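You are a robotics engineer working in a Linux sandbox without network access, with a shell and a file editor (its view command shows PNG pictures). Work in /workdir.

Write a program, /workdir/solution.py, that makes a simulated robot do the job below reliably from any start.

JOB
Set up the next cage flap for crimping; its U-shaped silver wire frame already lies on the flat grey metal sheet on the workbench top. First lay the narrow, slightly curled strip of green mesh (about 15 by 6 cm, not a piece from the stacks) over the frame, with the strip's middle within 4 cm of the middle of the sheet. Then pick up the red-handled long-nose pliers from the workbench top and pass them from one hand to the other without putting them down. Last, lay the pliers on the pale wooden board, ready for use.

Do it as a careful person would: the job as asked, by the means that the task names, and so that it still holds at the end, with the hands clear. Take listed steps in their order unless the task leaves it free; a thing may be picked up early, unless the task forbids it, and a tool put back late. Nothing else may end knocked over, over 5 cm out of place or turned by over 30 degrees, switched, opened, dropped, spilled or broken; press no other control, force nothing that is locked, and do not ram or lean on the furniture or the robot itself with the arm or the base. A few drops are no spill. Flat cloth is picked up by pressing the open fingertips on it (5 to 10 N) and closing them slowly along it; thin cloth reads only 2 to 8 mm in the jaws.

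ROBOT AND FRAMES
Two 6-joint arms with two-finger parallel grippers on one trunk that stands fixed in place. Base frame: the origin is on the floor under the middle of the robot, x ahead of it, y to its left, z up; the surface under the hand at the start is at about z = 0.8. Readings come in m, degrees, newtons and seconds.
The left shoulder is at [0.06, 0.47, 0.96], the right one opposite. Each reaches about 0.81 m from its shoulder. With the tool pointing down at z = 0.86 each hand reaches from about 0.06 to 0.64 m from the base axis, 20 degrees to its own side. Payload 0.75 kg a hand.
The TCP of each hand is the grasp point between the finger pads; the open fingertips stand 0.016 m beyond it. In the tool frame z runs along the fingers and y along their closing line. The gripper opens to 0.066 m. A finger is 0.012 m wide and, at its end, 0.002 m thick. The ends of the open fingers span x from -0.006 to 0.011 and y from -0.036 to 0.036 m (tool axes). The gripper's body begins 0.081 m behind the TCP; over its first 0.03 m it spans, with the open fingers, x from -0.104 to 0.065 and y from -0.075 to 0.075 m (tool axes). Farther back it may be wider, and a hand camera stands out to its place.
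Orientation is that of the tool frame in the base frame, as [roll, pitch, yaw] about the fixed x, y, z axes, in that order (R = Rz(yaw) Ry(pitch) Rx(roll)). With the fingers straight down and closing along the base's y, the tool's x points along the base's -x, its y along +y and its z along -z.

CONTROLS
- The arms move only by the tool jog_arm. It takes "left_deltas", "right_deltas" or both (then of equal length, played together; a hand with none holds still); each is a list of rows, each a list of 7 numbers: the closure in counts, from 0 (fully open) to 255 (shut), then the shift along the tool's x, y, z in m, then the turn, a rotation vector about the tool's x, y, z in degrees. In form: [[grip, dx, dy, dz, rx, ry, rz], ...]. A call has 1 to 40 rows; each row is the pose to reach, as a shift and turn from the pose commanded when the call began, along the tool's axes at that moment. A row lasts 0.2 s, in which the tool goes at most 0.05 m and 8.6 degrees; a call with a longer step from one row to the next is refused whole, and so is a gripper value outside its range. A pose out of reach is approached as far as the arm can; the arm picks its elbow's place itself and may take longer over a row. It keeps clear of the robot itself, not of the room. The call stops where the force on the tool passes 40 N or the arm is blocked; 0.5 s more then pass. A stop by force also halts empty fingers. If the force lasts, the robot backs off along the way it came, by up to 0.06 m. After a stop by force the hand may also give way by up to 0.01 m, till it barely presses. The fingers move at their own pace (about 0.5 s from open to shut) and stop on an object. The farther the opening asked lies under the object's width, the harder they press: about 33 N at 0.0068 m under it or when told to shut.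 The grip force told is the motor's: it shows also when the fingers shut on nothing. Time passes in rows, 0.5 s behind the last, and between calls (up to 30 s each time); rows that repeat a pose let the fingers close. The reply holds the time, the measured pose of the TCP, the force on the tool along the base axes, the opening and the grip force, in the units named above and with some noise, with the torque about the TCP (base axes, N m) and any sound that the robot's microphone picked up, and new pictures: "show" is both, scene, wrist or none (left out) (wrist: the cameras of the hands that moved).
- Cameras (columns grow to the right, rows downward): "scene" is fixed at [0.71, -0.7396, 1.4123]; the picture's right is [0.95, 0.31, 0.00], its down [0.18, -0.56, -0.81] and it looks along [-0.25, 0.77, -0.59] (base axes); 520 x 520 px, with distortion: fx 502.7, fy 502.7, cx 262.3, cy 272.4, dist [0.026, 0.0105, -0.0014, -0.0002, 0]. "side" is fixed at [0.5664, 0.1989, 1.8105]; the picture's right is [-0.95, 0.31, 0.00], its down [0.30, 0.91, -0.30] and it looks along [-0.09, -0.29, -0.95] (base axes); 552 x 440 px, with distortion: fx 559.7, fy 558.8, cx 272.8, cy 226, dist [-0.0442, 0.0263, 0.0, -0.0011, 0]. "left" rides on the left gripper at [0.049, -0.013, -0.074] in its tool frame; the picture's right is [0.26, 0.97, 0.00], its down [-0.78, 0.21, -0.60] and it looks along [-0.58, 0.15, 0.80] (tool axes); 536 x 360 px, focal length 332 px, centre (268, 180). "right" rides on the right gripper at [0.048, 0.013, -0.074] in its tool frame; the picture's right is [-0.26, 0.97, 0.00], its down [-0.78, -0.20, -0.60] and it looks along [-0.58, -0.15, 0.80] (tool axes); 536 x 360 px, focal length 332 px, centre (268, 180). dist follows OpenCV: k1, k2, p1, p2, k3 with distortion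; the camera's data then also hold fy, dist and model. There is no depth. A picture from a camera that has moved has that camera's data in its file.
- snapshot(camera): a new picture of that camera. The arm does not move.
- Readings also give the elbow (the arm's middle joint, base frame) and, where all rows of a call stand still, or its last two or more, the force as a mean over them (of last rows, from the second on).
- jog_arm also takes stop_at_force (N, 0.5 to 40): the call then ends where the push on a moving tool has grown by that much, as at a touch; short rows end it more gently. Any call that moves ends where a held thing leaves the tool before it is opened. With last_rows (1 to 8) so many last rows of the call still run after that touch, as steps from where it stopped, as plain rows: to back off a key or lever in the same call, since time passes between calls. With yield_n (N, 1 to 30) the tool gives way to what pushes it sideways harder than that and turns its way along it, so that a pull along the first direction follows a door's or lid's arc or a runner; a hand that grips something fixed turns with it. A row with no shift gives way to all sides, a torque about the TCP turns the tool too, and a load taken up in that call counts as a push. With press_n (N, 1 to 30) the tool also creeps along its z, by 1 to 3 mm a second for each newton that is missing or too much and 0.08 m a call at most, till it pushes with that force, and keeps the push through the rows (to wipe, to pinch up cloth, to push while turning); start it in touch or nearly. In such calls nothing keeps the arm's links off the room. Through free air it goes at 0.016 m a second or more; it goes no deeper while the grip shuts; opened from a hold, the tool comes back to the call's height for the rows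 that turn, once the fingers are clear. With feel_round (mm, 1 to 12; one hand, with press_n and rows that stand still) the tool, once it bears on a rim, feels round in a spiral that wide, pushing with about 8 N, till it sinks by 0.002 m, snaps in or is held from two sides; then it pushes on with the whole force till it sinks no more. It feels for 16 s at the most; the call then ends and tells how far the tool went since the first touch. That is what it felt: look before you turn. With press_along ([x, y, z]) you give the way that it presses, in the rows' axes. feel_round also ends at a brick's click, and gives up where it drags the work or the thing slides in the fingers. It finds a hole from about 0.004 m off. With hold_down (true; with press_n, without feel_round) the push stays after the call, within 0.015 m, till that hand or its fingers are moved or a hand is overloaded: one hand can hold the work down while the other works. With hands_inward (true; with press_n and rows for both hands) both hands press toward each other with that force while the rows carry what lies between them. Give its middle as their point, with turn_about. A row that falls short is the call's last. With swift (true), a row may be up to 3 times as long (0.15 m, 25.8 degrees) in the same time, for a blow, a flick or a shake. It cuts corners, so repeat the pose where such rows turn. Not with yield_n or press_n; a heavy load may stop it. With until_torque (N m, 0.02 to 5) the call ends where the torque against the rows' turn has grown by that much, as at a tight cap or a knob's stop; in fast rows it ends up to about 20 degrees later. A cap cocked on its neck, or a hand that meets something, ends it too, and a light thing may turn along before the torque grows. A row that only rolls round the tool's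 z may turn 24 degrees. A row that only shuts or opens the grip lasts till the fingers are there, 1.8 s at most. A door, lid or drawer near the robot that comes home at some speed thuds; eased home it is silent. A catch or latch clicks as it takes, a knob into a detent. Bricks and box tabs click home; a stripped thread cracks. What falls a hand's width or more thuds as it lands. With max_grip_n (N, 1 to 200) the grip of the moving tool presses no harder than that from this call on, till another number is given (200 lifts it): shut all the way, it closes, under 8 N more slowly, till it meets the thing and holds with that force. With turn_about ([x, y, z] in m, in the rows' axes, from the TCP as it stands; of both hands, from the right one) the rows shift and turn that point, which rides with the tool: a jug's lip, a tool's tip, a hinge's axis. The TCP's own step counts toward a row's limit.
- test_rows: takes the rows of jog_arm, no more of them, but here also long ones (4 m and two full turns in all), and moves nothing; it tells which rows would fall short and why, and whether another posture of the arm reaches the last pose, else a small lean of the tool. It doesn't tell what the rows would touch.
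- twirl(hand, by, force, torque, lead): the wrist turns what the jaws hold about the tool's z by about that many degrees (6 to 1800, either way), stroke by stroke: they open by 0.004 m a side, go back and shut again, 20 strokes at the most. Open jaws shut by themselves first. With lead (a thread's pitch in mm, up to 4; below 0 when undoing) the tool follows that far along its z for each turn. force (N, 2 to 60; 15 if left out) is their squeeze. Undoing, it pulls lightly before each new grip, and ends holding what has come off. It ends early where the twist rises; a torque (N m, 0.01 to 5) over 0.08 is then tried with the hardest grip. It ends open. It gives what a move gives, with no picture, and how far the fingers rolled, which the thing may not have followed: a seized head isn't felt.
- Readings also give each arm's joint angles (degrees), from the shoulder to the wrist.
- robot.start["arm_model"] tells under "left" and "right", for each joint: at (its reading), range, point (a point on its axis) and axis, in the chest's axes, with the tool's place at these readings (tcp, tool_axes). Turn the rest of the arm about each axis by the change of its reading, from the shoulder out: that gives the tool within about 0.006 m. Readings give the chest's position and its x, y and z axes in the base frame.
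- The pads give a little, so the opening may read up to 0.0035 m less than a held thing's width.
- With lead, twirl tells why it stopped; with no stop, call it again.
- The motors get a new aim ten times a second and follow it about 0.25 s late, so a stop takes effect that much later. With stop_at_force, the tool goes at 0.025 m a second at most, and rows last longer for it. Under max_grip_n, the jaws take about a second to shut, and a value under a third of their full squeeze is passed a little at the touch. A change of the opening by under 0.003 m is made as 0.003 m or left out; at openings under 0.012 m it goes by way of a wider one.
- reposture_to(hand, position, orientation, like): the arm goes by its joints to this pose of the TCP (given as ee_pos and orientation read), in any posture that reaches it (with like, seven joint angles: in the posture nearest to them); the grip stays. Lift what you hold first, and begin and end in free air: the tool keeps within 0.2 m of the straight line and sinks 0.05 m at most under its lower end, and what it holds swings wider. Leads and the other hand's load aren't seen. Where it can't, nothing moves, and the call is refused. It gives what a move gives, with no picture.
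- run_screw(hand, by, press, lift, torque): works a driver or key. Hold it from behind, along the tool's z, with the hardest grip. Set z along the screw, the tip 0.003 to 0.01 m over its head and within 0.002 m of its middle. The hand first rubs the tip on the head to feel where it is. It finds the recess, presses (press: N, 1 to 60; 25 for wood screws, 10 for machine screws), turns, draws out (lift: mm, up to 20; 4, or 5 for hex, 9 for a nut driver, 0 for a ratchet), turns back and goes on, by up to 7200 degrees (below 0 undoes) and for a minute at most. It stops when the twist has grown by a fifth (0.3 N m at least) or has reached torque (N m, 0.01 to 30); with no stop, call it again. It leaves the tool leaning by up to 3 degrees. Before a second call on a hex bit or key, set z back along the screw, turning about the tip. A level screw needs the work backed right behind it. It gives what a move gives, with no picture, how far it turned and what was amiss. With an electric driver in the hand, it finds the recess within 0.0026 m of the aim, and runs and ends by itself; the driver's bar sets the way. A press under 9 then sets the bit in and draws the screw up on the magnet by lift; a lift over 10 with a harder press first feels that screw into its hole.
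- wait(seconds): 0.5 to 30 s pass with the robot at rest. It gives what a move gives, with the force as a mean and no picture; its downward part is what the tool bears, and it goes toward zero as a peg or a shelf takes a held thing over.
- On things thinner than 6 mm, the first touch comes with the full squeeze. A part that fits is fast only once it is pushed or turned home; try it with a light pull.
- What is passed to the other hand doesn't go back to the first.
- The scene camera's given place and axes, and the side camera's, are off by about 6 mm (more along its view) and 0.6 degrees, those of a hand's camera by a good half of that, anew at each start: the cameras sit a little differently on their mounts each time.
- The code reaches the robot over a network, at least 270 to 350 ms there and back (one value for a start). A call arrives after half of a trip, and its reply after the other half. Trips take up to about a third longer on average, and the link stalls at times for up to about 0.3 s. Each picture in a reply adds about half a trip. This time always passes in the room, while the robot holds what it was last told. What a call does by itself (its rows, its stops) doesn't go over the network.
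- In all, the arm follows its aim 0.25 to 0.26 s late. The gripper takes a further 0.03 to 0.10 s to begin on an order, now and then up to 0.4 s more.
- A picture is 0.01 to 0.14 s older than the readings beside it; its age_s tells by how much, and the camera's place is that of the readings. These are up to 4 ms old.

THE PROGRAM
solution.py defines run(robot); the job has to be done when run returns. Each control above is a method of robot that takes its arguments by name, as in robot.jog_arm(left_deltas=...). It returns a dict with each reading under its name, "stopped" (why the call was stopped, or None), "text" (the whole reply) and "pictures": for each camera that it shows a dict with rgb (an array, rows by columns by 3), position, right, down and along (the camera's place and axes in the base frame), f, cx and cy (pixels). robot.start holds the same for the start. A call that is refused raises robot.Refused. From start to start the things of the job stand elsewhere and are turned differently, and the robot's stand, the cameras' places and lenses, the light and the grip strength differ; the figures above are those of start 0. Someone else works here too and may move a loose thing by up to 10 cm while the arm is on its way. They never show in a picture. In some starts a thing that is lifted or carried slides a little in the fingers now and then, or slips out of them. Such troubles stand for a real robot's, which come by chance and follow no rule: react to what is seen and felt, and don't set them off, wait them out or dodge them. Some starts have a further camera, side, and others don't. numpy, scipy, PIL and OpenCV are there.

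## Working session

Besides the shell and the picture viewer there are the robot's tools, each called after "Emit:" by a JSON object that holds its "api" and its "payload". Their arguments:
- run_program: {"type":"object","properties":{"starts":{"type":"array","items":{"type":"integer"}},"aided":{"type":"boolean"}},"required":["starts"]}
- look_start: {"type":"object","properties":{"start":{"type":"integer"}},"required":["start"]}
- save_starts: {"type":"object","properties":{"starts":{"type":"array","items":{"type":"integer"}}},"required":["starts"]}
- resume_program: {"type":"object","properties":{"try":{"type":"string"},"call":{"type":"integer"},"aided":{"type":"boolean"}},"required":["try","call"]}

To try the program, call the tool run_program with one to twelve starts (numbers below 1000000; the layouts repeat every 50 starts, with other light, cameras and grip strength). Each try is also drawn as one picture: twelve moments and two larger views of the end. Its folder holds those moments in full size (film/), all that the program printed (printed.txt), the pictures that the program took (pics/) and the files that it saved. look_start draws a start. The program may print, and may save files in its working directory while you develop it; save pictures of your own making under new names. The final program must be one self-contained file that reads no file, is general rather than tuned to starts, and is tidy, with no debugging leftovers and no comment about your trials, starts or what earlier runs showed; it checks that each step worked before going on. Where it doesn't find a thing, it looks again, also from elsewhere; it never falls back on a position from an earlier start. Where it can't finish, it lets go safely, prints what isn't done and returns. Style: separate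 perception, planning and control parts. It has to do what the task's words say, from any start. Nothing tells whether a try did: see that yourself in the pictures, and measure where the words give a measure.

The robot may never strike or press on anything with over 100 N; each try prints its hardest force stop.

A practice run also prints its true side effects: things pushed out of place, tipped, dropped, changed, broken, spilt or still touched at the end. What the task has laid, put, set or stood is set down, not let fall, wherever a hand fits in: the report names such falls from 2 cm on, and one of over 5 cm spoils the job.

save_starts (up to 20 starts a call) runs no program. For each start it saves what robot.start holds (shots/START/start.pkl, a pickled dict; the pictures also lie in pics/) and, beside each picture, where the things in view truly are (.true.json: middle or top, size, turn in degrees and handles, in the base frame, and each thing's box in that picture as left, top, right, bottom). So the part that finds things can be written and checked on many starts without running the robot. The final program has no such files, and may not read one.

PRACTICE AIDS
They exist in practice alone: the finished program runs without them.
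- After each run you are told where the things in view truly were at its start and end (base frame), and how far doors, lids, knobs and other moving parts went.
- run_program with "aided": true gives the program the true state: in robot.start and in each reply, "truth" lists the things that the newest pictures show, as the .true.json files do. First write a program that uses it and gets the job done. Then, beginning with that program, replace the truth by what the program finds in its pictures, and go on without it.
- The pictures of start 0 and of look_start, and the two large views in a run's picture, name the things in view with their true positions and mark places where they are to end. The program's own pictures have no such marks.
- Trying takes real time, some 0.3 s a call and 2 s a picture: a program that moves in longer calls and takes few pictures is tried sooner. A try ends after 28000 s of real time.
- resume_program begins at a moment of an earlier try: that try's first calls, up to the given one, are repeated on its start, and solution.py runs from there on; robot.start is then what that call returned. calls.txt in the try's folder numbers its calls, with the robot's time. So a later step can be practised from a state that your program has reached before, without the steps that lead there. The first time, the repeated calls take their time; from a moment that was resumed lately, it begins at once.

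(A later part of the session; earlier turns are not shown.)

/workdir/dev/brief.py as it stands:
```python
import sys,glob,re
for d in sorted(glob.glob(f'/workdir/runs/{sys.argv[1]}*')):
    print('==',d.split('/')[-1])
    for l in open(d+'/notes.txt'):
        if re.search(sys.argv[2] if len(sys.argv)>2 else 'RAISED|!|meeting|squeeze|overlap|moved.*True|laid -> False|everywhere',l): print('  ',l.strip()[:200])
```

```bash
cd /workdir; python3 dev/brief.py 068 'RAISED|!|overlap|meeting|moved.*True|laid -> False|everywhere' | cut -c1-130
```

```text
== 068_start311
   ! 86 jog_arm ['stopped in row 10 (left hand): the held thing left the tool; the commanded pose is now the measured one']
   86 trace [12] 0.008 RAISED the left hand was stopped: stopped in row 10 (left hand): the held thing left the tool; the commande
   120 overlap 0.72
   120 meeting [l NECK t44 k0.0] [r END t44 k0.0] -> (0.440,0.050,0.856 y76 t0)
   142 overlap 0.83
== 068_start312
   65 overlap 0.85
   65 meeting [r NECK t51 k0.0] [l END t44 k0.0] -> (0.360,-0.050,0.856 y-104 t0)
   81 overlap 0.95
== 068_start313
   82 overlap 0.79
   82 meeting [r NECK t44 k0.0] [l END t44 k0.0] -> (0.360,-0.100,0.856 y-104 t0)
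   98 overlap 0.92
== 068_start314
   ! 47 jog_arm ['stopped in row 1 (right hand): the held thing left the tool; the commanded pose is now the measured one']
   47 trace [1] 0.004 RAISED the right hand was stopped: stopped in row 1 (right hand): the held thing left the tool; the commande
   47 set_down r (0.404,-0.173,0.817 y0 t0) RAISED the right hand was stopped: stopped in row 1 (right hand): the held thing left 
   106 overlap 0.77
   106 meeting [r NECK t44 k0.0] [l END t44 k0.0] -> (0.400,-0.000,0.856 y-104 t0)
   125 overlap 0.95
   131 has_moved board left -> True
== 068_start315
   89 overlap 0.76
   89 meeting [r NECK t44 k0.0] [l END t44 k0.0] -> (0.440,-0.050,0.856 y-104 t0)
   112 overlap 0.95
== 068_start316
   71 overlap 0.82
   71 meeting [r NECK t44 k0.0] [l END t44 k0.0] -> (0.360,-0.050,0.856 y-104 t0)
   87 overlap 0.93
== 068_start317
   ! 68 jog_arm ['stopped in row 4 (right hand): the held thing left the tool; the commanded pose is now the measured one']
   68 trace [12] 0.008 RAISED the right hand was stopped: stopped in row 4 (right hand): the held thing left the tool; the command
== 068_start318
   81 overlap 0.88
   81 meeting [r END t44 k0.0] [l NECK t44 k0.0] -> (0.440,0.050,0.856 y87 t0)
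   99 overlap 0.78
== 068_start319
   81 overlap 0.81
   81 meeting [r NECK t44 k0.0] [l END t44 k0.0] -> (0.360,-0.050,0.856 y-104 t0)
   97 overlap 0.95
== 068_start320
   67 overlap 0.88
   67 meeting [r END t44 k0.0] [l NECK t44 k0.0] -> (0.360,0.050,0.856 y87 t0)
   84 overlap 0.86
```

```bash
cd /workdir; ls; cat dev/mk.sh; wc -l src/*.py; ls runs | tail -15
```

```text
__pycache__
dev
dump.py
m1.png
m2.png
pics
runs
shots
solution.py
src
src_v5
src_v6
src_v7
src_v8
start0
#!/bin/bash
# usage: mk.sh [extra.py]  (all parts + logging + optional experiment); mk.sh final
cd /workdir
if [ "$1" = final ]; then cat src/[a-g]_*.py > solution.py; else cat src/[a-g]_*.py dev/log.py $1 > solution.py; fi
python3 -m py_compile solution.py
   21 src/a_head.py
  173 src/b_geom.py
  247 src/c_calib.py
  323 src/d_see.py
  280 src/e_plan.py
  221 src/f_rig.py
  486 src/g_job.py
 1751 total
065_start310
066_start304
066_start309
067_start304
067_start309
068_start311
068_start312
068_start313
068_start314
068_start315
068_start316
068_start317
068_start318
068_start319
068_start320
```

```bash
cd /workdir; cat src/a_head.py src/b_geom.py src/c_calib.py
```

```text
"""Set up the next cage flap: mesh strip onto the wire frame, pliers hand to hand and onto the board.

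The file has four parts: geometry (arm and camera models), perception, planning and control.
Lengths are in metres and angles in degrees, all in the robot's base frame.
"""
import itertools
from dataclasses import dataclass, replace
from functools import cached_property

import cv2
import numpy as np
from scipy.optimize import least_squares
from scipy.spatial.transform import Rotation

BENCH_Z = 0.80
UP = np.array([0.0, 0.0, 1.0])
HANDS = ("left", "right")


class Trouble(Exception):
    """A step did not work out; the message tells what was seen or felt."""


# ======================================================================================
# Geometry
# ======================================================================================

def rot(vector):
    """Rotation matrix of a rotation vector given in degrees."""
    return cv2.Rodrigues(np.radians(np.asarray(vector, float)))[0]


def rotvec(matrix):
    return Rotation.from_matrix(matrix).as_rotvec(degrees=True)


def wrap(angle, period=360.0):
    return (angle + period / 2) % period - period / 2


def heading(angle):
    """Level unit vector at this angle from the base's x."""
    return np.array([np.cos(np.radians(angle)), np.sin(np.radians(angle)), 0.0])


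def bearing(vector):
    return float(np.degrees(np.arctan2(vector[1], vector[0])))


@dataclass(frozen=True)
class Pose:
    p: np.ndarray
    R: np.ndarray

    def __matmul__(self, other):
        return Pose(self.p + self.R @ other.p, self.R @ other.R)

    def inverse(self):
        return Pose(-self.R.T @ self.p, self.R.T)

    def apply(self, points):
        return np.asarray(points, float) @ self.R.T + self.p

    def shifted(self, offset):
        return Pose(self.p + offset, self.R)

    def at_height(self, z):
        return Pose(np.array([self.p[0], self.p[1], z]), self.R)

    def toward(self, other, share):
        turn = rot(share * rotvec(other.R @ self.R.T))
        return Pose(self.p + share * (other.p - self.p), turn @ self.R)

    @property
    def yaw(self):
        return bearing(self.R[:, 0])


def flat_pose(x, y, z, yaw):
    """Pose of a thing that lies level, its long axis at this yaw."""
    return Pose(np.array([x, y, z], float), rot([0, 0, yaw]))


def tool_axes(yaw, tilt=0.0, roll=0.0):
    """Fingers down, then leaning by tilt toward the heading yaw; the camera is on the rear side."""
    return rot([0, 0, yaw]) @ rot([0, -tilt, 0]) @ rot([roll, 0, 0]) @ np.diag([-1.0, 1.0, -1.0])


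class ArmModel:
    """Kinematics of one arm in the angles (heading, shoulder, elbow, roll, pitch, spin)."""

    JOINTS = [0, 1, 3, 4, 5, 6]
    AXES = np.eye(3)[[2, 1, 1, 0, 1, 0]]
    FLANGE = np.array([[0.0, 0.0, 1.0], [0.0, 1.0, 0.0], [-1.0, 0.0, 0.0]])

    def __init__(self, start, hand):
        model = start["arm_model"][hand]
        chest = Pose(np.array(start["chest position"]), np.array(start["chest axes"]).T)
        shoulder, elbow, wrist = chest.apply(np.array(model["point"])[[1, 3, 5]])
        tool = chest @ Pose(np.array(model["tcp"]), np.array(model["tool_axes"]).T)
        self.shoulder = shoulder
        self.upper = np.linalg.norm(elbow - shoulder)
        self.fore = np.linalg.norm(wrist - elbow)
        self.hand = np.linalg.norm(tool.p - wrist)
        angles = self.solve(tool)
        given_axes = np.array(model["axis"])[self.JOINTS] @ chest.R.T
        self.signs = np.sign(np.sum(self.chain(angles)[1] * given_axes, axis=1))
        self.zero = angles - self.signs * np.array(model["at"])[self.JOINTS]
        ends = self.signs[:, None] * np.array(model["range"])[self.JOINTS] + self.zero[:, None]
        self.low, self.high = ends.min(axis=1), ends.max(axis=1)

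    def from_readings(self, readings, position):
        """The angles from the joints' readings, refined by the finer reading of the tool's position."""
        angles = self.signs * np.array(readings)[self.JOINTS] + self.zero
        tool, axes, points = self.chain(angles)
        levers = np.radians(np.cross(axes, tool.p - points))
        return angles + levers @ np.linalg.solve(levers.T @ levers + 1e-6 * np.eye(3), position - tool.p)

    def to_readings(self, angles):
        readings = np.zeros(7)
        readings[self.JOINTS] = (angles - self.zero) * self.signs
        return readings

    def chain(self, angles):
        """The tool's pose, and the direction of and a point on each joint's axis."""
        links = (0.0, self.upper, self.fore, 0.0, 0.0, self.hand)
        R, p, axes, points = np.eye(3), self.shoulder, [], []
        for axis, angle, link in zip(self.AXES, angles, links):
            axes.append(R @ axis)
            points.append(p)
            R = R @ rot(axis * angle)
            p = p + link * R[:, 0]
        return Pose(p, R @ self.FLANGE), np.array(axes), np.array(points)

    def pose(self, angles):
        return self.chain(angles)[0]

    def slack(self, pose):
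        """How much farther the wrist could go from the shoulder than this pose asks."""
        wrist = pose.p - self.hand * pose.R[:, 2]
        return self.upper + self.fore - np.linalg.norm(wrist - self.shoulder)

    def solve(self, pose):
        """Elbow-up angles of a pose; of one out of reach, those of the arm stretched toward it."""
        w = pose.p - self.hand * pose.R[:, 2] - self.shoulder
        cosine = (w @ w - self.upper ** 2 - self.fore ** 2) / (2 * self.upper * self.fore)
        elbow = np.arccos(np.clip(cosine, -1, 1))
        shoulder = -np.arctan2(w[2], np.hypot(w[0], w[1])) - np.arctan2(
            self.fore * np.sin(elbow), self.upper + self.fore * np.cos(elbow))
        arm = np.array([bearing(w), np.degrees(shoulder), np.degrees(elbow)])
        m = (rot([0, 0, arm[0]]) @ rot([0, arm[1] + arm[2], 0])).T @ pose.R @ self.FLANGE.T
        wrist = [np.arctan2(m[1, 0], -m[2, 0]), np.arccos(np.clip(m[0, 0], -1, 1)),
                 np.arctan2(m[0, 1], m[0, 2])]
        return np.r_[arm, np.degrees(wrist)]

    def in_range(self, angles, margin):
        return bool(np.all(angles > self.low + margin) and np.all(angles < self.high - margin))


class View:
    """A picture together with the pose of the camera that took it."""

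    def __init__(self, picture, pose=None):
        self.rgb = np.ascontiguousarray(picture["rgb"])
        self.focal = np.array([picture["f"], picture.get("fy", picture["f"])])
        self.centre = np.array([picture["cx"], picture["cy"]])
        self.dist = np.array(picture.get("dist", np.zeros(5)), float)
        if pose is None:
            u, _, vt = np.linalg.svd(np.array([picture[k] for k in ("right", "down", "along")]).T)
            pose = Pose(np.array(picture["position"], float), u @ vt)
        self.pose = pose

    def project(self, points):
        """Pixels of points; those behind the camera or far to its side get pixels off the picture."""
        c = (np.asarray(points, float) - self.pose.p) @ self.pose.R
        flat = np.clip(c[..., :2] / np.maximum(c[..., 2:], 1e-4), -2, 2)
        if self.dist.any():
            k1, k2, p1, p2, k3 = self.dist
            x, y = flat[..., 0], flat[..., 1]
            r2 = np.minimum(x * x + y * y, 1.0)
            radial = 1 + r2 * (k1 + r2 * (k2 + r2 * k3))
            flat = np.stack([x * radial + 2 * p1 * x * y + p2 * (r2 + 2 * x * x),
                             y * radial + p1 * (r2 + 2 * y * y) + 2 * p2 * x * y], axis=-1)
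        return flat * self.focal + self.centre

    def rays(self, pixels):
        """Unit vectors from the camera through pixels."""
        flat = cv2.undistortPoints(((pixels - self.centre) / self.focal)[:, None], np.eye(3), self.dist)
        rays = np.c_[flat[:, 0], np.ones(len(pixels))] @ self.pose.R.T
        return rays / np.linalg.norm(rays, axis=1, keepdims=True)

    def sample(self, image, points):
        """The image's values where a 2-D array of points appears; zero off the picture."""
        return cv2.remap(image, self.project(points).astype(np.float32), None, cv2.INTER_LINEAR)


# ======================================================================================
# Perception: where the hands and cameras truly are, from the seams between the planks
# ======================================================================================

PLANK_WIDTH = 0.10
FULL_OPENING = 0.066
TIP_OUTLINE = np.array([[0.0107, 0.0344, 0.0073], [0.0078, 0.034, 0.016], [-0.0028, 0.034, 0.016],
                        [-0.0045, 0.034, 0.0052]])


def bench_grid(x_range, y_range, step, z=BENCH_Z):
    """Points of a level grid: rows run along x, columns along y."""
    step_x, step_y = np.broadcast_to(step, 2)
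    x, y = np.meshgrid(np.arange(*x_range, step_x), np.arange(*y_range, step_y), indexing="ij")
    return np.stack([x, y, np.full_like(x, z)], axis=-1)


def seam_points(view):
    """Bench points that lie on a thin pale line with wood on both sides."""
    x, y, z = view.pose.p
    if z - BENCH_Z > 0.45:
        grid = bench_grid((0.2, 0.9), (-0.5, 0.5), (0.002, 0.001))
    else:
        span = np.clip(3.5 * (z - BENCH_Z), 0.3, 0.6)
        grid = bench_grid((x - span, x + span), (y - span, y + span), (0.002, 0.001))
    side = 6
    seen = view.sample(np.ones(view.rgb.shape[:2], np.float32), grid) > 0.99
    seen = cv2.erode(seen.astype(np.uint8), np.ones((3, 2 * side + 5), np.uint8)) > 0
    top = cv2.GaussianBlur(view.sample(view.rgb, grid).astype(np.float32), (0, 0), 1.0)
    log = np.log(top + 8)
    green, warmth = log[..., 1], log[..., 0] - log[..., 2]
    ridge = green - np.maximum(np.roll(green, side, 1), np.roll(green, -side, 1))
    wooden = np.minimum(np.roll(warmth, side, 1), np.roll(warmth, -side, 1)) > 0.12
    crest = (green >= np.roll(green, 1, 1)) & (green > np.roll(green, -1, 1))
    i, j = np.nonzero(seen & wooden & crest & (ridge > 0.15) & (warmth > 0.03))
    offsets = np.arange(-side, side + 1)
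    profile = top[i[:, None], np.clip(j[:, None] + offsets, 0, top.shape[1] - 1), 1]
    base = np.maximum(profile[:, :1], profile[:, -1:])
    weight = np.clip(profile - 0.7 * base - 0.3 * profile[:, side:side + 1], 0, None)
    return grid[i, j, :2] + np.outer(0.001 * (weight @ offsets) / (weight.sum(1) + 1e-9), [0, 1])


def find_seams(view):
    """Each seam in the picture, best first, as the camera's rays to two points of it."""
    points, seams = seam_points(view), []
    while len(points) >= 20 and len(seams) < 10:
        x, y = points[:, 0] - view.pose.p[0], points[:, 1] - view.pose.p[1]
        votes, line = 0, None
        for slope in np.arange(-0.3, 0.3, 0.005):
            counts = np.bincount(np.round((y - slope * x + 3.0) / 0.001).astype(int))
            counts = np.convolve(counts, np.ones(3), "same")
            if counts.max() > votes:
                votes, line = counts.max(), (slope, counts.argmax() * 0.001 - 3.0)
        if votes < 20:
            break
        for width in (0.002, 0.0015):
            miss = np.abs(y - np.polyval(line, x))
            line = np.polyfit(x[miss < width], y[miss < width], 1)
        ends = np.percentile(x[miss < width], [10, 90])
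        rays = np.c_[ends, np.polyval(line, ends), [BENCH_Z - view.pose.p[2]] * 2] @ view.pose.R
        seams.append(rays / np.linalg.norm(rays, axis=1, keepdims=True))
        points = points[miss > 0.008]
    return seams


def tip_outline(side):
    """Outline of a fully open finger's end in the tool frame; side is the sign of its y."""
    return TIP_OUTLINE * [1, side, 1]


def find_tip(shade, outline):
    """By how many pixels a fingertip lies off its expected outline, in a picture of log brightness."""
    reach, total = 28, 0.0
    shifts = np.mgrid[-reach:reach:0.5, -reach:reach:0.5].astype(np.float32)
    for a, b in zip(outline[:-1], outline[1:]):
        normal = np.array([b[1] - a[1], a[0] - b[0]]) / np.linalg.norm(b - a)
        normal *= np.sign(normal @ (a + b - 2 * outline.mean(axis=0)))
        edge = sum(side * cv2.remap(shade, shifts[1] + np.float32(u), shifts[0] + np.float32(v), cv2.INTER_LINEAR)
                   for side in (1, -1) for u, v in np.linspace(a, b, 10)[1:-1] + 1.2 * side * normal)
        total = total + np.sqrt(np.maximum(edge / 8, 0))
    row, column = np.unravel_index(np.argmax(total), total.shape)
    return shifts[::-1, row, column] if total[row, column] > 1.2 else None


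class Calibration:
    """Estimates each arm's joint offsets, sag and camera seat from the seams and the fingertips.

    The seams run along x, one plank apart. The state holds where one of them lies and, for each
    hand, six joint offsets, six sag factors, and a turn and a shift of the camera in the tool frame.
    """

    HAND_SPREAD = np.r_[1.2, 1.2, 1.2, 3.0, 3.0, 3.0, 0.0, 0.7, 1.5, 1.5, 1.5, 0.0,
                        [0.4] * 3, [0.0035] * 3] + 1e-6
    HAND_JITTER = np.r_[[0.15] * 3, [0.0006] * 3]
    FIXED_JITTER = np.r_[[0.7] * 3, [0.008] * 3]
    RAY_NOISE = 0.002
    TIP_NOISE = 0.8

    def __init__(self, start, models):
        self.models = models
        self.mounts = {}
        for hand in HANDS:
            read = Pose(np.array(start[f"{hand}_ee_pos"]), Rotation.from_euler(
                "xyz", start[f"{hand}_orientation"], degrees=True).as_matrix())
            self.mounts[hand] = read.inverse() @ View(start["pictures"][hand]).pose
        self.slots = {"left": slice(1, 19), "right": slice(19, 37)}
        self.spread = np.r_[1.0, self.HAND_SPREAD, self.HAND_SPREAD]
        self.state = np.zeros(37)
        self.covariance = np.diag(self.spread ** 2)
        self.shots, self.tips = [], []

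    def offsets(self, hand, angles):
        """True minus read joint angles, and each joint's lever for the hand's weight."""
        tool, axes, points = self.models[hand].chain(angles)
        levers = np.sum(np.cross(tool.p - points, -UP) * axes, axis=1)
        own = self.state[self.slots[hand]]
        return own[:6] + own[6:12] * levers, levers

    def tool(self, hand, angles):
        return self.models[hand].pose(angles + self.offsets(hand, angles)[0])

    def readings_for(self, hand, pose):
        """The angles that the joints read when the tool truly has this pose."""
        true = self.models[hand].solve(pose)
        return true - self.offsets(hand, true)[0]

    def mount(self, hand):
        own, given = self.state[self.slots[hand]], self.mounts[hand]
        return Pose(given.p + own[15:18], rot(own[12:15]) @ given.R)

    def camera(self, hand, angles):
        """The camera's pose, and how its turn and its shift from the seams depend on the state."""
        offsets, levers = self.offsets(hand, angles)
        tool, axes, points = self.models[hand].chain(angles + offsets)
        pose = tool @ self.mount(hand)
        joints = np.vstack([axes.T, np.radians(np.cross(axes, pose.p - points)).T])
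        jacobian = np.zeros((6, len(self.state)))
        jacobian[4, 0] = -1.0
        jacobian[:, self.slots[hand]] = np.hstack([joints, joints * levers, np.kron(np.eye(2), tool.R)])
        return pose, jacobian

    def misses(self, pose, seams):
        """Angles (rad) by which rays miss their seams, and their slopes in the camera's turn and shift."""
        values, slopes = [], []
        for rays, index in seams:
            to_seam = np.array([0.0, self.state[0] + index * PLANK_WIDTH - pose.p[1], BENCH_Z - pose.p[2]])
            normal = np.cross([1.0, 0.0, 0.0], to_seam) / np.linalg.norm(to_seam)
            for ray in rays @ pose.R.T:
                values.append(normal @ ray)
                slopes.append(np.r_[np.radians(np.cross(ray, normal)),
                                    normal * (to_seam @ ray) / (to_seam @ to_seam)])
        return np.array(values), np.array(slopes)

    def adjust(self, pose, doubt, seams):
        """The likeliest camera pose for these numbered seams, and its chi-square."""
        change, moved, cost = np.zeros(6), pose, 0.0
        for _ in range(3 if seams else 0):
            values, slopes = self.misses(moved, seams)
            surprise = slopes @ change - values
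            noise = slopes @ doubt @ slopes.T + self.RAY_NOISE ** 2 * np.eye(len(values))
            weighted = np.linalg.solve(noise, surprise)
            change, cost = doubt @ slopes.T @ weighted, surprise @ weighted
            moved = Pose(pose.p + change[3:], rot(change[:3]) @ pose.R)
        return moved, cost

    @staticmethod
    def seam_y(pose, rays):
        directions = rays @ pose.R.T
        return np.mean(pose.p[1] + directions[:, 1] * (BENCH_Z - pose.p[2]) / directions[:, 2])

    def number(self, pose, doubt, found):
        """Give the found lines their seam numbers and drop those that are no seams."""
        best_score, best = 0.0, []
        for skip, slip in itertools.product((0, 1), (0, -1, 1)):
            taken, moved, cost = [], pose, 0.0
            for rays in found[skip:]:
                index = round((self.seam_y(moved, rays) - self.state[0]) / PLANK_WIDTH)
                trial = taken + [(rays, index + (0 if taken else slip))]
                trial_pose, trial_cost = self.adjust(pose, doubt, trial)
                if trial_cost < cost + 14:
                    taken, moved, cost = trial, trial_pose, trial_cost
            if 15 * len(taken) - cost > best_score:
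                best_score, best = 15 * len(taken) - cost, taken
        return best

    def tip_miss(self, hand, picture, point, pixel):
        """By how much a point of the tool misses its pixel, and how that depends on the state."""
        mount, design = self.mount(hand), np.zeros((2, len(self.state)))
        miss = View(picture, mount).project(point) - pixel
        for k, step in enumerate(1e-5 * np.eye(6)):
            moved = View(picture, Pose(mount.p + step[3:], rot(step[:3]) @ mount.R))
            design[:, self.slots[hand].start + 12 + k] = (moved.project(point) - pixel - miss) / 1e-5
        return miss, design

    def refit(self):
        for _ in range(2):
            normal = np.diag(self.spread ** -2.0)
            pull = -normal @ self.state
            for hand, angles, seams in self.shots:
                pose, jacobian = self.camera(hand, angles)
                values, slopes = self.misses(pose, seams)
                noise = (slopes * self.HAND_JITTER ** 2) @ slopes.T + self.RAY_NOISE ** 2 * np.eye(len(values))
                design = slopes @ jacobian
                normal += design.T @ np.linalg.solve(noise, design)
                pull -= design.T @ np.linalg.solve(noise, values)
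            for hand, picture, point, pixel in self.tips:
                miss, design = self.tip_miss(hand, picture, point, pixel)
                normal += design.T @ design / self.TIP_NOISE ** 2
                pull -= design.T @ miss / self.TIP_NOISE ** 2
            self.covariance = np.linalg.inv(normal)
            self.state += self.covariance @ pull

    def learn(self, hand, angles, picture):
        """Take in a hand camera's picture, made with the hand free in the air."""
        pose, jacobian = self.camera(hand, angles)
        found = find_seams(View(picture, pose))
        if found and not self.shots:
            self.state[0] = self.seam_y(pose, found[0])
        doubt = jacobian @ self.covariance @ jacobian.T + np.diag(self.HAND_JITTER ** 2)
        seams = self.number(pose, doubt, found)
        if seams:
            self.shots.append((hand, angles, seams))
            self.refit()

    def learn_tips(self, hand, pictures):
        """Take in where the open fingertips are; the mean of several pictures blurs all else away."""
        shade = np.mean([np.log(p["rgb"].mean(axis=2, dtype=np.float32) + 8) for p in pictures], axis=0)
        shade = cv2.GaussianBlur(shade, (0, 0), 0.8)
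        for _ in range(2):
            view = View(pictures[0], self.mount(hand))
            self.tips = [tip for tip in self.tips if tip[0] != hand]
            for side in (1, -1):
                shift = find_tip(shade, view.project(tip_outline(side)))
                middle = tip_outline(side)[1:3].mean(axis=0)
                if shift is not None:
                    self.tips.append((hand, pictures[0], middle, view.project(middle) + shift))
            self.refit()

    def fixed_view(self, picture):
        """A fixed camera's view, its pose set right by the seams."""
        view, doubt = View(picture), np.diag(self.FIXED_JITTER ** 2)
        if not self.shots:
            return view
        seams = self.number(view.pose, doubt, find_seams(view))
        return View(picture, self.adjust(view.pose, doubt, seams)[0])
```

```bash
cd /workdir; cat src/d_see.py
```

```text
# ======================================================================================
# Perception: the things on the bench
# ======================================================================================

BENCH_AREA = ((0.16, 0.92), (-0.50, 0.50))
MAP_STEP = 0.0045
WOOD_TONE = np.array([0.24, 0.0, -0.21], np.float32)
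CUBE = np.array(list(itertools.product((-1.0, 1.0), repeat=3)))
FINGER = np.array([[x, y, 0.017] for x in (-0.004, 0.010) for y in (0.0, 0.004)]
                  + [[x, y, -0.05] for x in (-0.018, 0.027) for y in (0.0, 0.035)])
GRIPPER = np.array([[x, y, z] for x, y, z in [(-0.104, 0.03, -0.10), (-0.09, 0.03, -0.14), (0.077, 0.035, -0.10),
                                              (0.06, 0.035, -0.14), (0.025, 0.075, -0.08), (-0.025, 0.075, -0.08),
                                              (0.03, 0.06, -0.05), (-0.02, 0.06, -0.05)] for y in (y, -y)])


def fingers(tool, opening):
    return [tool.apply((FINGER + [0, opening / 2, 0]) * [1, side, 1]) for side in (1, -1)]


def arm_parts(calibration, hand, angles, opening):
    """Sets of points whose hulls together cover an arm."""
    tool = calibration.tool(hand, angles)
    shoulder, elbow, wrist = calibration.models[hand].chain(angles)[2][[1, 2, 4]]
    spine = np.vstack([np.linspace(shoulder, elbow, 5), np.linspace(elbow, wrist, 5), tool.apply([[0, 0, -0.13]])])
    return fingers(tool, opening) + [tool.apply(GRIPPER)] + [point + 0.045 * CUBE for point in spine]


class Sight(View):
    """A view that knows which of its pixels the robot itself covers, its colours balanced by the bench's wood."""

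    def __init__(self, picture, pose, parts, usual_balance=None):
        super().__init__(picture, pose)
        self.tones = np.log(cv2.GaussianBlur(self.rgb.astype(np.float32), (0, 0), 0.6) + 8)
        self.clear = np.ones(self.rgb.shape[:2], np.float32)
        for part in parts:
            if np.all((part - self.pose.p) @ self.pose.R[:, 2] > 0.005):
                cv2.fillConvexPoly(self.clear, cv2.convexHull(self.project(part).round().astype(np.int32)), 0)
        self.clear = cv2.erode(self.clear, np.ones((5, 5)), borderValue=0)
        self.balance = self.wood_balance()
        if usual_balance is not None and np.ptp(self.balance - usual_balance) > 0.05:
            self.balance = usual_balance
        self.tones += self.balance

    def wood_balance(self):
        """What to add to the tones so that the bench gets the tone of wood."""
        grid = bench_grid((0.3, 0.8), (-0.4, 0.4), 0.01)
        tones = self.sample(self.tones, grid)
        wood = tones[(self.sample(self.clear, grid) > 0.99) & (wood_cue(tones) > 0.5)]
        if len(wood) <= 50:
            return np.full(3, -np.median(self.tones[..., 1]))
        return WOOD_TONE - np.median(wood[yellowness(wood) < np.percentile(yellowness(wood), 20) + 0.06], axis=0)


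def ramp(values, zero, one):
    return np.clip((values - zero) / (one - zero), 0, 1)


def warmth(tones):
    return tones[..., 0] - tones[..., 1]


def yellowness(tones):
    return tones[..., 1] - tones[..., 2] - warmth(tones)


def wood_cue(tones):
    return ramp(warmth(tones), 0.10, 0.18) * ramp(warmth(tones), 0.7, 0.5)


def sheet_cue(tones):
    return ramp(np.abs(warmth(tones) + 0.02), 0.17, 0.11) * ramp(tones[..., 1], -1.3, -0.9)


def board_cue(tones):
    """Wood of a yellower hue than the bench's, or so bright that it looks white."""
    yellow = ramp(yellowness(tones), 0.0, 0.05) * ramp(warmth(tones), 0.02, 0.06) * ramp(tones[..., 1], -0.6, -0.3)
    white = ramp(np.abs(warmth(tones) - 0.01), 0.1, 0.06) * ramp(tones[..., 1], 0.15, 0.4)
    return np.maximum(yellow, white)


def red_cue(tones):
    """Red, also where a sheen turns it toward purple."""
    blueness = np.minimum(tones[..., 2] - tones[..., 1] + 0.2, 0.6)
    return ramp(np.minimum(warmth(tones) + blueness, 4 * warmth(tones)), 0.45, 0.75)


def wire_cue(tones):
    """Thin lines that are both greener and darker than what lies round them."""
    kernel = np.ones((5, 5), np.uint8)
    greener = cv2.morphologyEx(warmth(tones), cv2.MORPH_BLACKHAT, kernel)
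    darker = cv2.morphologyEx(tones[..., 0], cv2.MORPH_BLACKHAT, kernel)
    return np.clip(np.minimum(4 * greener, 3 * darker), 0, 1)


def mesh_cue(tones):
    """Wires close together, with the bench or the sheet showing through."""
    return ramp(cv2.blur(wire_cue(tones), (9, 9)), 0.04, 0.12) * ramp(cv2.blur(warmth(tones), (9, 9)), -0.25, -0.15)


def silver_cue(tones):
    """Thin lines that are brighter than what lies round them and, unlike the seams, not warm."""
    brighter = cv2.morphologyEx(tones[..., 2], cv2.MORPH_TOPHAT, np.ones((5, 5), np.uint8))
    return ramp(brighter, 0.1, 0.3) * ramp(tones[..., 0] - tones[..., 2], 0.15, 0.05)


def evidence(sights, cue, grid):
    """The cue on a grid, from -1 to 1 and mostly by the sharpest sights; 0 where none sees."""
    total, weight = 0.0, 1e-9
    for sight in sights:
        offset = (grid - sight.pose.p).astype(np.float32)
        sharpness = sight.focal[0] ** 2 * 1e-6 * np.abs(offset[..., 2]) / np.sum(offset ** 2, axis=-1) ** 1.5
        share = (sight.sample(sight.clear, grid) > 0.99) * sharpness ** 2
        total = total + share * (2 * cue(sight.sample(sight.tones, grid)) - 1)
        weight = weight + share
    return (total / weight).astype(np.float32)


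@dataclass(frozen=True)
class Pattern:
    """How a thing looks from above: its cue shows at the inner points and not at the outer ones."""
    cue: object
    height: float
    inner: np.ndarray
    outer: np.ndarray
    enough: float
    period: float = 180.0
    arch: float = 0.0

    def kernel(self, turn, step, half):
        kernel = np.zeros((2 * half + 1, 2 * half + 1), np.float32)
        for points, weight in ((self.inner, 0.5), (self.outer, -0.5)):
            cells = np.round(points @ rot([0, 0, turn])[:2, :2].T / step).astype(int) + half
            np.add.at(kernel, tuple(cells.T), weight / len(points))
        return kernel

    def match(self, sights, frame, reach, step, turns):
        """The best pose within reach of a frame and at these turns from it, and its score (1 at best)."""
        half = int(np.linalg.norm(self.outer, axis=1).max() / step) + 2
        spans = np.round(np.broadcast_to(reach, 2) / step).astype(int)
        u, v = step * np.mgrid[-half - spans[0]:half + spans[0] + 1, -half - spans[1]:half + spans[1] + 1]
        surface = np.stack([u, v, -self.arch * np.minimum((2 * u / STRIP_SIZE[0]) ** 2, 1.0)], axis=-1)
        image = cv2.GaussianBlur(evidence(sights, self.cue, frame.apply(surface)), (0, 0), 0.8)
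        found = []
        for turn in turns:
            scores = cv2.matchTemplate(image, self.kernel(turn, step, half), cv2.TM_CCORR)
            _, score, _, (column, row) = cv2.minMaxLoc(scores)
            found.append((score, turn, *((row, column) - spans) * step))
        score, turn, du, dv = max(found)
        return frame @ flat_pose(du, dv, 0.0, turn), score

    def search(self, sights, near=None, reach=0.15):
        """The best pose on the whole bench, or within reach of a place, and its score."""
        if near is None:
            near, reach = np.mean(BENCH_AREA, axis=1), np.ptp(BENCH_AREA, axis=1) / 2
        frame = flat_pose(near[0], near[1], BENCH_Z + self.height, 0.0)
        pose, _ = self.match(sights, frame, reach, 0.0015, np.arange(0.0, self.period, 7.5))
        return self.match(sights, pose, 0.012, 0.0015, np.arange(-6.0, 6.1, 1.0))


def lattice(us, vs):
    return np.array(list(itertools.product(us, vs)))


def block(size, spacing=0.002):
    """Points that fill a rectangle about the origin."""
    return lattice(*(np.linspace(-side / 2, side / 2, int(side / spacing) + 1) for side in size))


def slab_pattern(cue, height, size, rim, enough):
    around = block(size + 2 * rim)
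    return Pattern(cue, height, block(size - 0.002), around[np.any(np.abs(around) > size / 2 + 0.001, axis=1)], enough)


def grid_pattern():
    """The strip wire by wire: the cue shows on the wires, and neither between nor beside them."""
    long_wires, cross_wires = MESH_PITCH * np.arange(-2, 3), MESH_PITCH * np.arange(-5.5, 6)
    along, across = np.arange(-0.071, 0.072, 0.001), np.arange(-0.029, 0.030, 0.001)
    gaps = np.r_[MESH_PITCH * np.arange(-2.5, 3), -3 * MESH_PITCH, 3 * MESH_PITCH]
    return Pattern(wire_cue, 0.0133, np.vstack([lattice(along, long_wires), lattice(cross_wires, across)]),
                   np.vstack([lattice(along, gaps), lattice(MESH_PITCH * np.r_[-6.5, -6:7, 6.5], across)]),
                   0.1, arch=0.0127)


def handle_balls(hinge=0.0):
    """Balls that make up the two red handles, in the pliers' frame; the second swings on the hinge."""
    u = np.linspace(HANDLE[0, 0], HANDLE[-1, 0], 36)
    v, radii = (np.interp(-u, -HANDLE[:, 0], HANDLE[:, k]) for k in (1, 2))
    fixed = np.c_[u, v, 0 * u]
    return np.vstack([fixed, fixed * [1, -1, 1] @ rot([0, 0, -hinge]).T]), np.r_[radii, radii]


def handles_pattern():
    centres, radii = handle_balls()
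    points = block((0.24, 0.08), 0.001)
    gap = np.min(np.linalg.norm(points[:, None] - centres[:, :2], axis=2) - radii, axis=1)
    return Pattern(red_cue, PLIERS_HEIGHT, points[gap < 0], points[(gap > 0.002) & (gap < 0.012)], 0.35, 360.0)


SHEET_SIZE = np.array([0.25, 0.185])
BOARD_SIZE, BOARD_HEIGHT = np.array([0.24, 0.14]), 0.015
STRIP_SIZE, MESH_PITCH = np.array([0.146, 0.061]), 0.0127
PLIERS_HEIGHT, HANDLE_FLATNESS = 0.007, 0.72
HANDLE = np.array([[-0.0307, -0.0118, 0.0053], [-0.038, -0.0143, 0.0045], [-0.056, -0.0188, 0.0050],
                   [-0.073, -0.0207, 0.0049], [-0.0955, -0.0203, 0.0042]])
HANDLES_MIDDLE = np.array([-0.06, 0.0, 0.0])
SHEET = slab_pattern(sheet_cue, 0.002, SHEET_SIZE, 0.02, 0.5)
BOARD = slab_pattern(board_cue, BOARD_HEIGHT, BOARD_SIZE, 0.02, 0.45)
STRIP = slab_pattern(mesh_cue, 0.009, STRIP_SIZE, 0.02, 0.4)
STRIP_WIRES = grid_pattern()
PLIERS = handles_pattern()
PATTERNS = {"sheet": SHEET, "board": BOARD, "strip": STRIP, "pliers": PLIERS}


def fit_strip(sight, guess, reach):
    """The strip's pose from its wires, near a guess; None if they aren't there."""
    pose, score = STRIP_WIRES.match([sight], guess, reach, 0.001, np.arange(-5.0, 5.1, 1.0))
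    if score < STRIP_WIRES.enough:
        return None
    return STRIP_WIRES.match([sight], pose, 0.002, 0.0006, np.arange(-1.0, 1.1, 0.5))[0]


def frame_middle(sight, sheet):
    """The middle of the silver wire that lies on the sheet, in the sheet's frame."""
    grid = bench_grid(*np.outer(SHEET_SIZE / 2 - 0.01, [-1, 1]), 0.001, 0.001)
    wire = grid[evidence([sight], silver_cue, sheet.apply(grid)) > 0.5]
    if len(wire) < 100:
        raise Trouble("the wire frame did not show on the sheet")
    return wire.mean(axis=0)


def red_contours(sight):
    """Outlines of what is red, closed over streaks of sheen."""
    red = ((red_cue(sight.tones) > 0.5) & (sight.clear > 0)).astype(np.uint8)
    contours = cv2.findContours(cv2.morphologyEx(red, cv2.MORPH_CLOSE, np.ones((7, 7))),
                                cv2.RETR_EXTERNAL, cv2.CHAIN_APPROX_NONE)[0]
    return [line for line in contours if len(line) > 15]


def red_patches(sight):
    """A mask of what is red, together with the sheen that it encloses."""
    return cv2.drawContours(np.zeros_like(sight.clear), red_contours(sight), -1, 1.0, cv2.FILLED)


def red_outline(sight):
    """Rays along the outlines of red patches, but for where the robot or the picture's edge cuts them."""
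    pixels = np.vstack([np.zeros((0, 2), int)] + [line[:, 0] for line in red_contours(sight)])
    pixels = pixels[cv2.erode(sight.clear, np.ones((5, 5)))[pixels[:, 1], pixels[:, 0]] > 0]
    return sight.rays(pixels.astype(float)) if len(pixels) else np.zeros((0, 3))


def outline_misses(pose, hinge, sight, rays):
    """By how much rays pass outside the handles, and how far along them that is."""
    centres, radii = handle_balls(hinge)
    squash = np.array([1.0, 1.0, HANDLE_FLATNESS])
    to_centres = centres - pose.inverse().apply(sight.pose.p) * squash
    directions = rays @ pose.R * squash
    along = directions @ to_centres.T / np.linalg.norm(directions, axis=1, keepdims=True)
    misses = np.sqrt(np.maximum(np.sum(to_centres ** 2, axis=1) - along ** 2, 1e-12)) - radii
    return misses.min(axis=1), np.linalg.norm(to_centres, axis=1).mean()


def redness(pose, hinge, sights):
    """Of the handles' points that these sights should show, the share that is red."""
    points = pose.apply(handle_balls(hinge)[0])[None]
    seen = np.array([sight.sample(sight.clear, points)[0] > 0.99 for sight in sights])
    red = np.array([sight.sample(red_patches(sight), points)[0] > 0.5 for sight in sights])
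    return (seen & red).sum() / max(seen.sum(), 20)


def fit_pliers(sights, guess, shift_spread, turn_spread):
    """The pliers' pose from the handles' outlines, near a guess with this spread; None if they aren't there."""
    spread = np.r_[np.broadcast_to(shift_spread, 3), np.broadcast_to(turn_spread, 3), 2.0]
    outlines = [(sight, red_outline(sight)) for sight in sights]
    middle = guess.apply(HANDLES_MIDDLE)

    def unpack(state):
        change = state * spread
        turn = rot(change[3:6])
        return Pose(middle + change[:3] + turn @ (guess.p - middle), turn @ guess.R), change[6]

    def residuals(state, chosen, slack):
        parts = [state]
        for sight, rays in chosen:
            misses, distance = outline_misses(*unpack(state), sight, rays)
            misses = misses / np.hypot(slack, distance / sight.focal[0])
            parts.append(0.5 * np.sign(misses) * np.sqrt(np.log1p(misses ** 2)))
        return np.concatenate(parts)

    state = np.zeros(7)
    for slack, gate in ((0.006, 0.03), (0.002, 0.012), (0.0004, 0.005)):
        near = [(sight, rays[outline_misses(*unpack(state), sight, rays)[0] < gate]) for sight, rays in outlines]
        chosen = [(sight, rays[::len(rays) // 150 + 1]) for sight, rays in near if len(rays) > 20]
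        state = least_squares(residuals, state, args=(chosen, slack), max_nfev=20).x
    pose, hinge = unpack(state)
    return pose if redness(pose, hinge, sights) > 0.6 else None


def handles_overlap(before, after, pliers):
    """How well the red handles coincide in two sights of the hand that holds them, from 0 to 1."""
    hull = before.project(pliers.apply((handle_balls()[0][:, None] + 0.012 * CUBE).reshape(-1, 3)))
    around = cv2.fillConvexPoly(np.zeros_like(before.clear), cv2.convexHull(hull.astype(np.int32)), 1) > 0
    one, other = ((red_cue(sight.tones) > 0.5) & around for sight in (before, after))
    return (one & other).sum() / max((one | other).sum(), 1)


def covers(pose, size, points):
    """How far inside a level rectangle each point is; below zero for those outside."""
    return np.min(size / 2 - np.abs(pose.inverse().apply(points)[..., :2]), axis=-1)


def clutter_heights(sights, things):
    """A map of what else stands on the bench: wires count as low, and all that isn't wood as tall."""
    grid = bench_grid(*BENCH_AREA, MAP_STEP / 3, BENCH_Z + 0.003)
    wires = cv2.dilate((evidence(sights, silver_cue, grid) > -0.3).astype(np.uint8), np.ones((3, 3)))
    tall = cv2.blur(evidence(sights, wood_cue, grid), (11, 11)) < -0.01
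    heights = np.where(tall, 0.25, 0.004 * wires)
    for name, size in (("sheet", SHEET_SIZE), ("board", BOARD_SIZE), ("strip", STRIP_SIZE), ("pliers", (0.2, 0.06))):
        own = covers(things[name], np.array(size), grid) > -0.025
        heights[own] = 0.004 * wires[own] if name == "sheet" else 0.0
    heights[grid[..., 0] < things["sheet"].p[0] - SHEET_SIZE[0] / 2] = 0.0
    return heights[::3, ::3]
```

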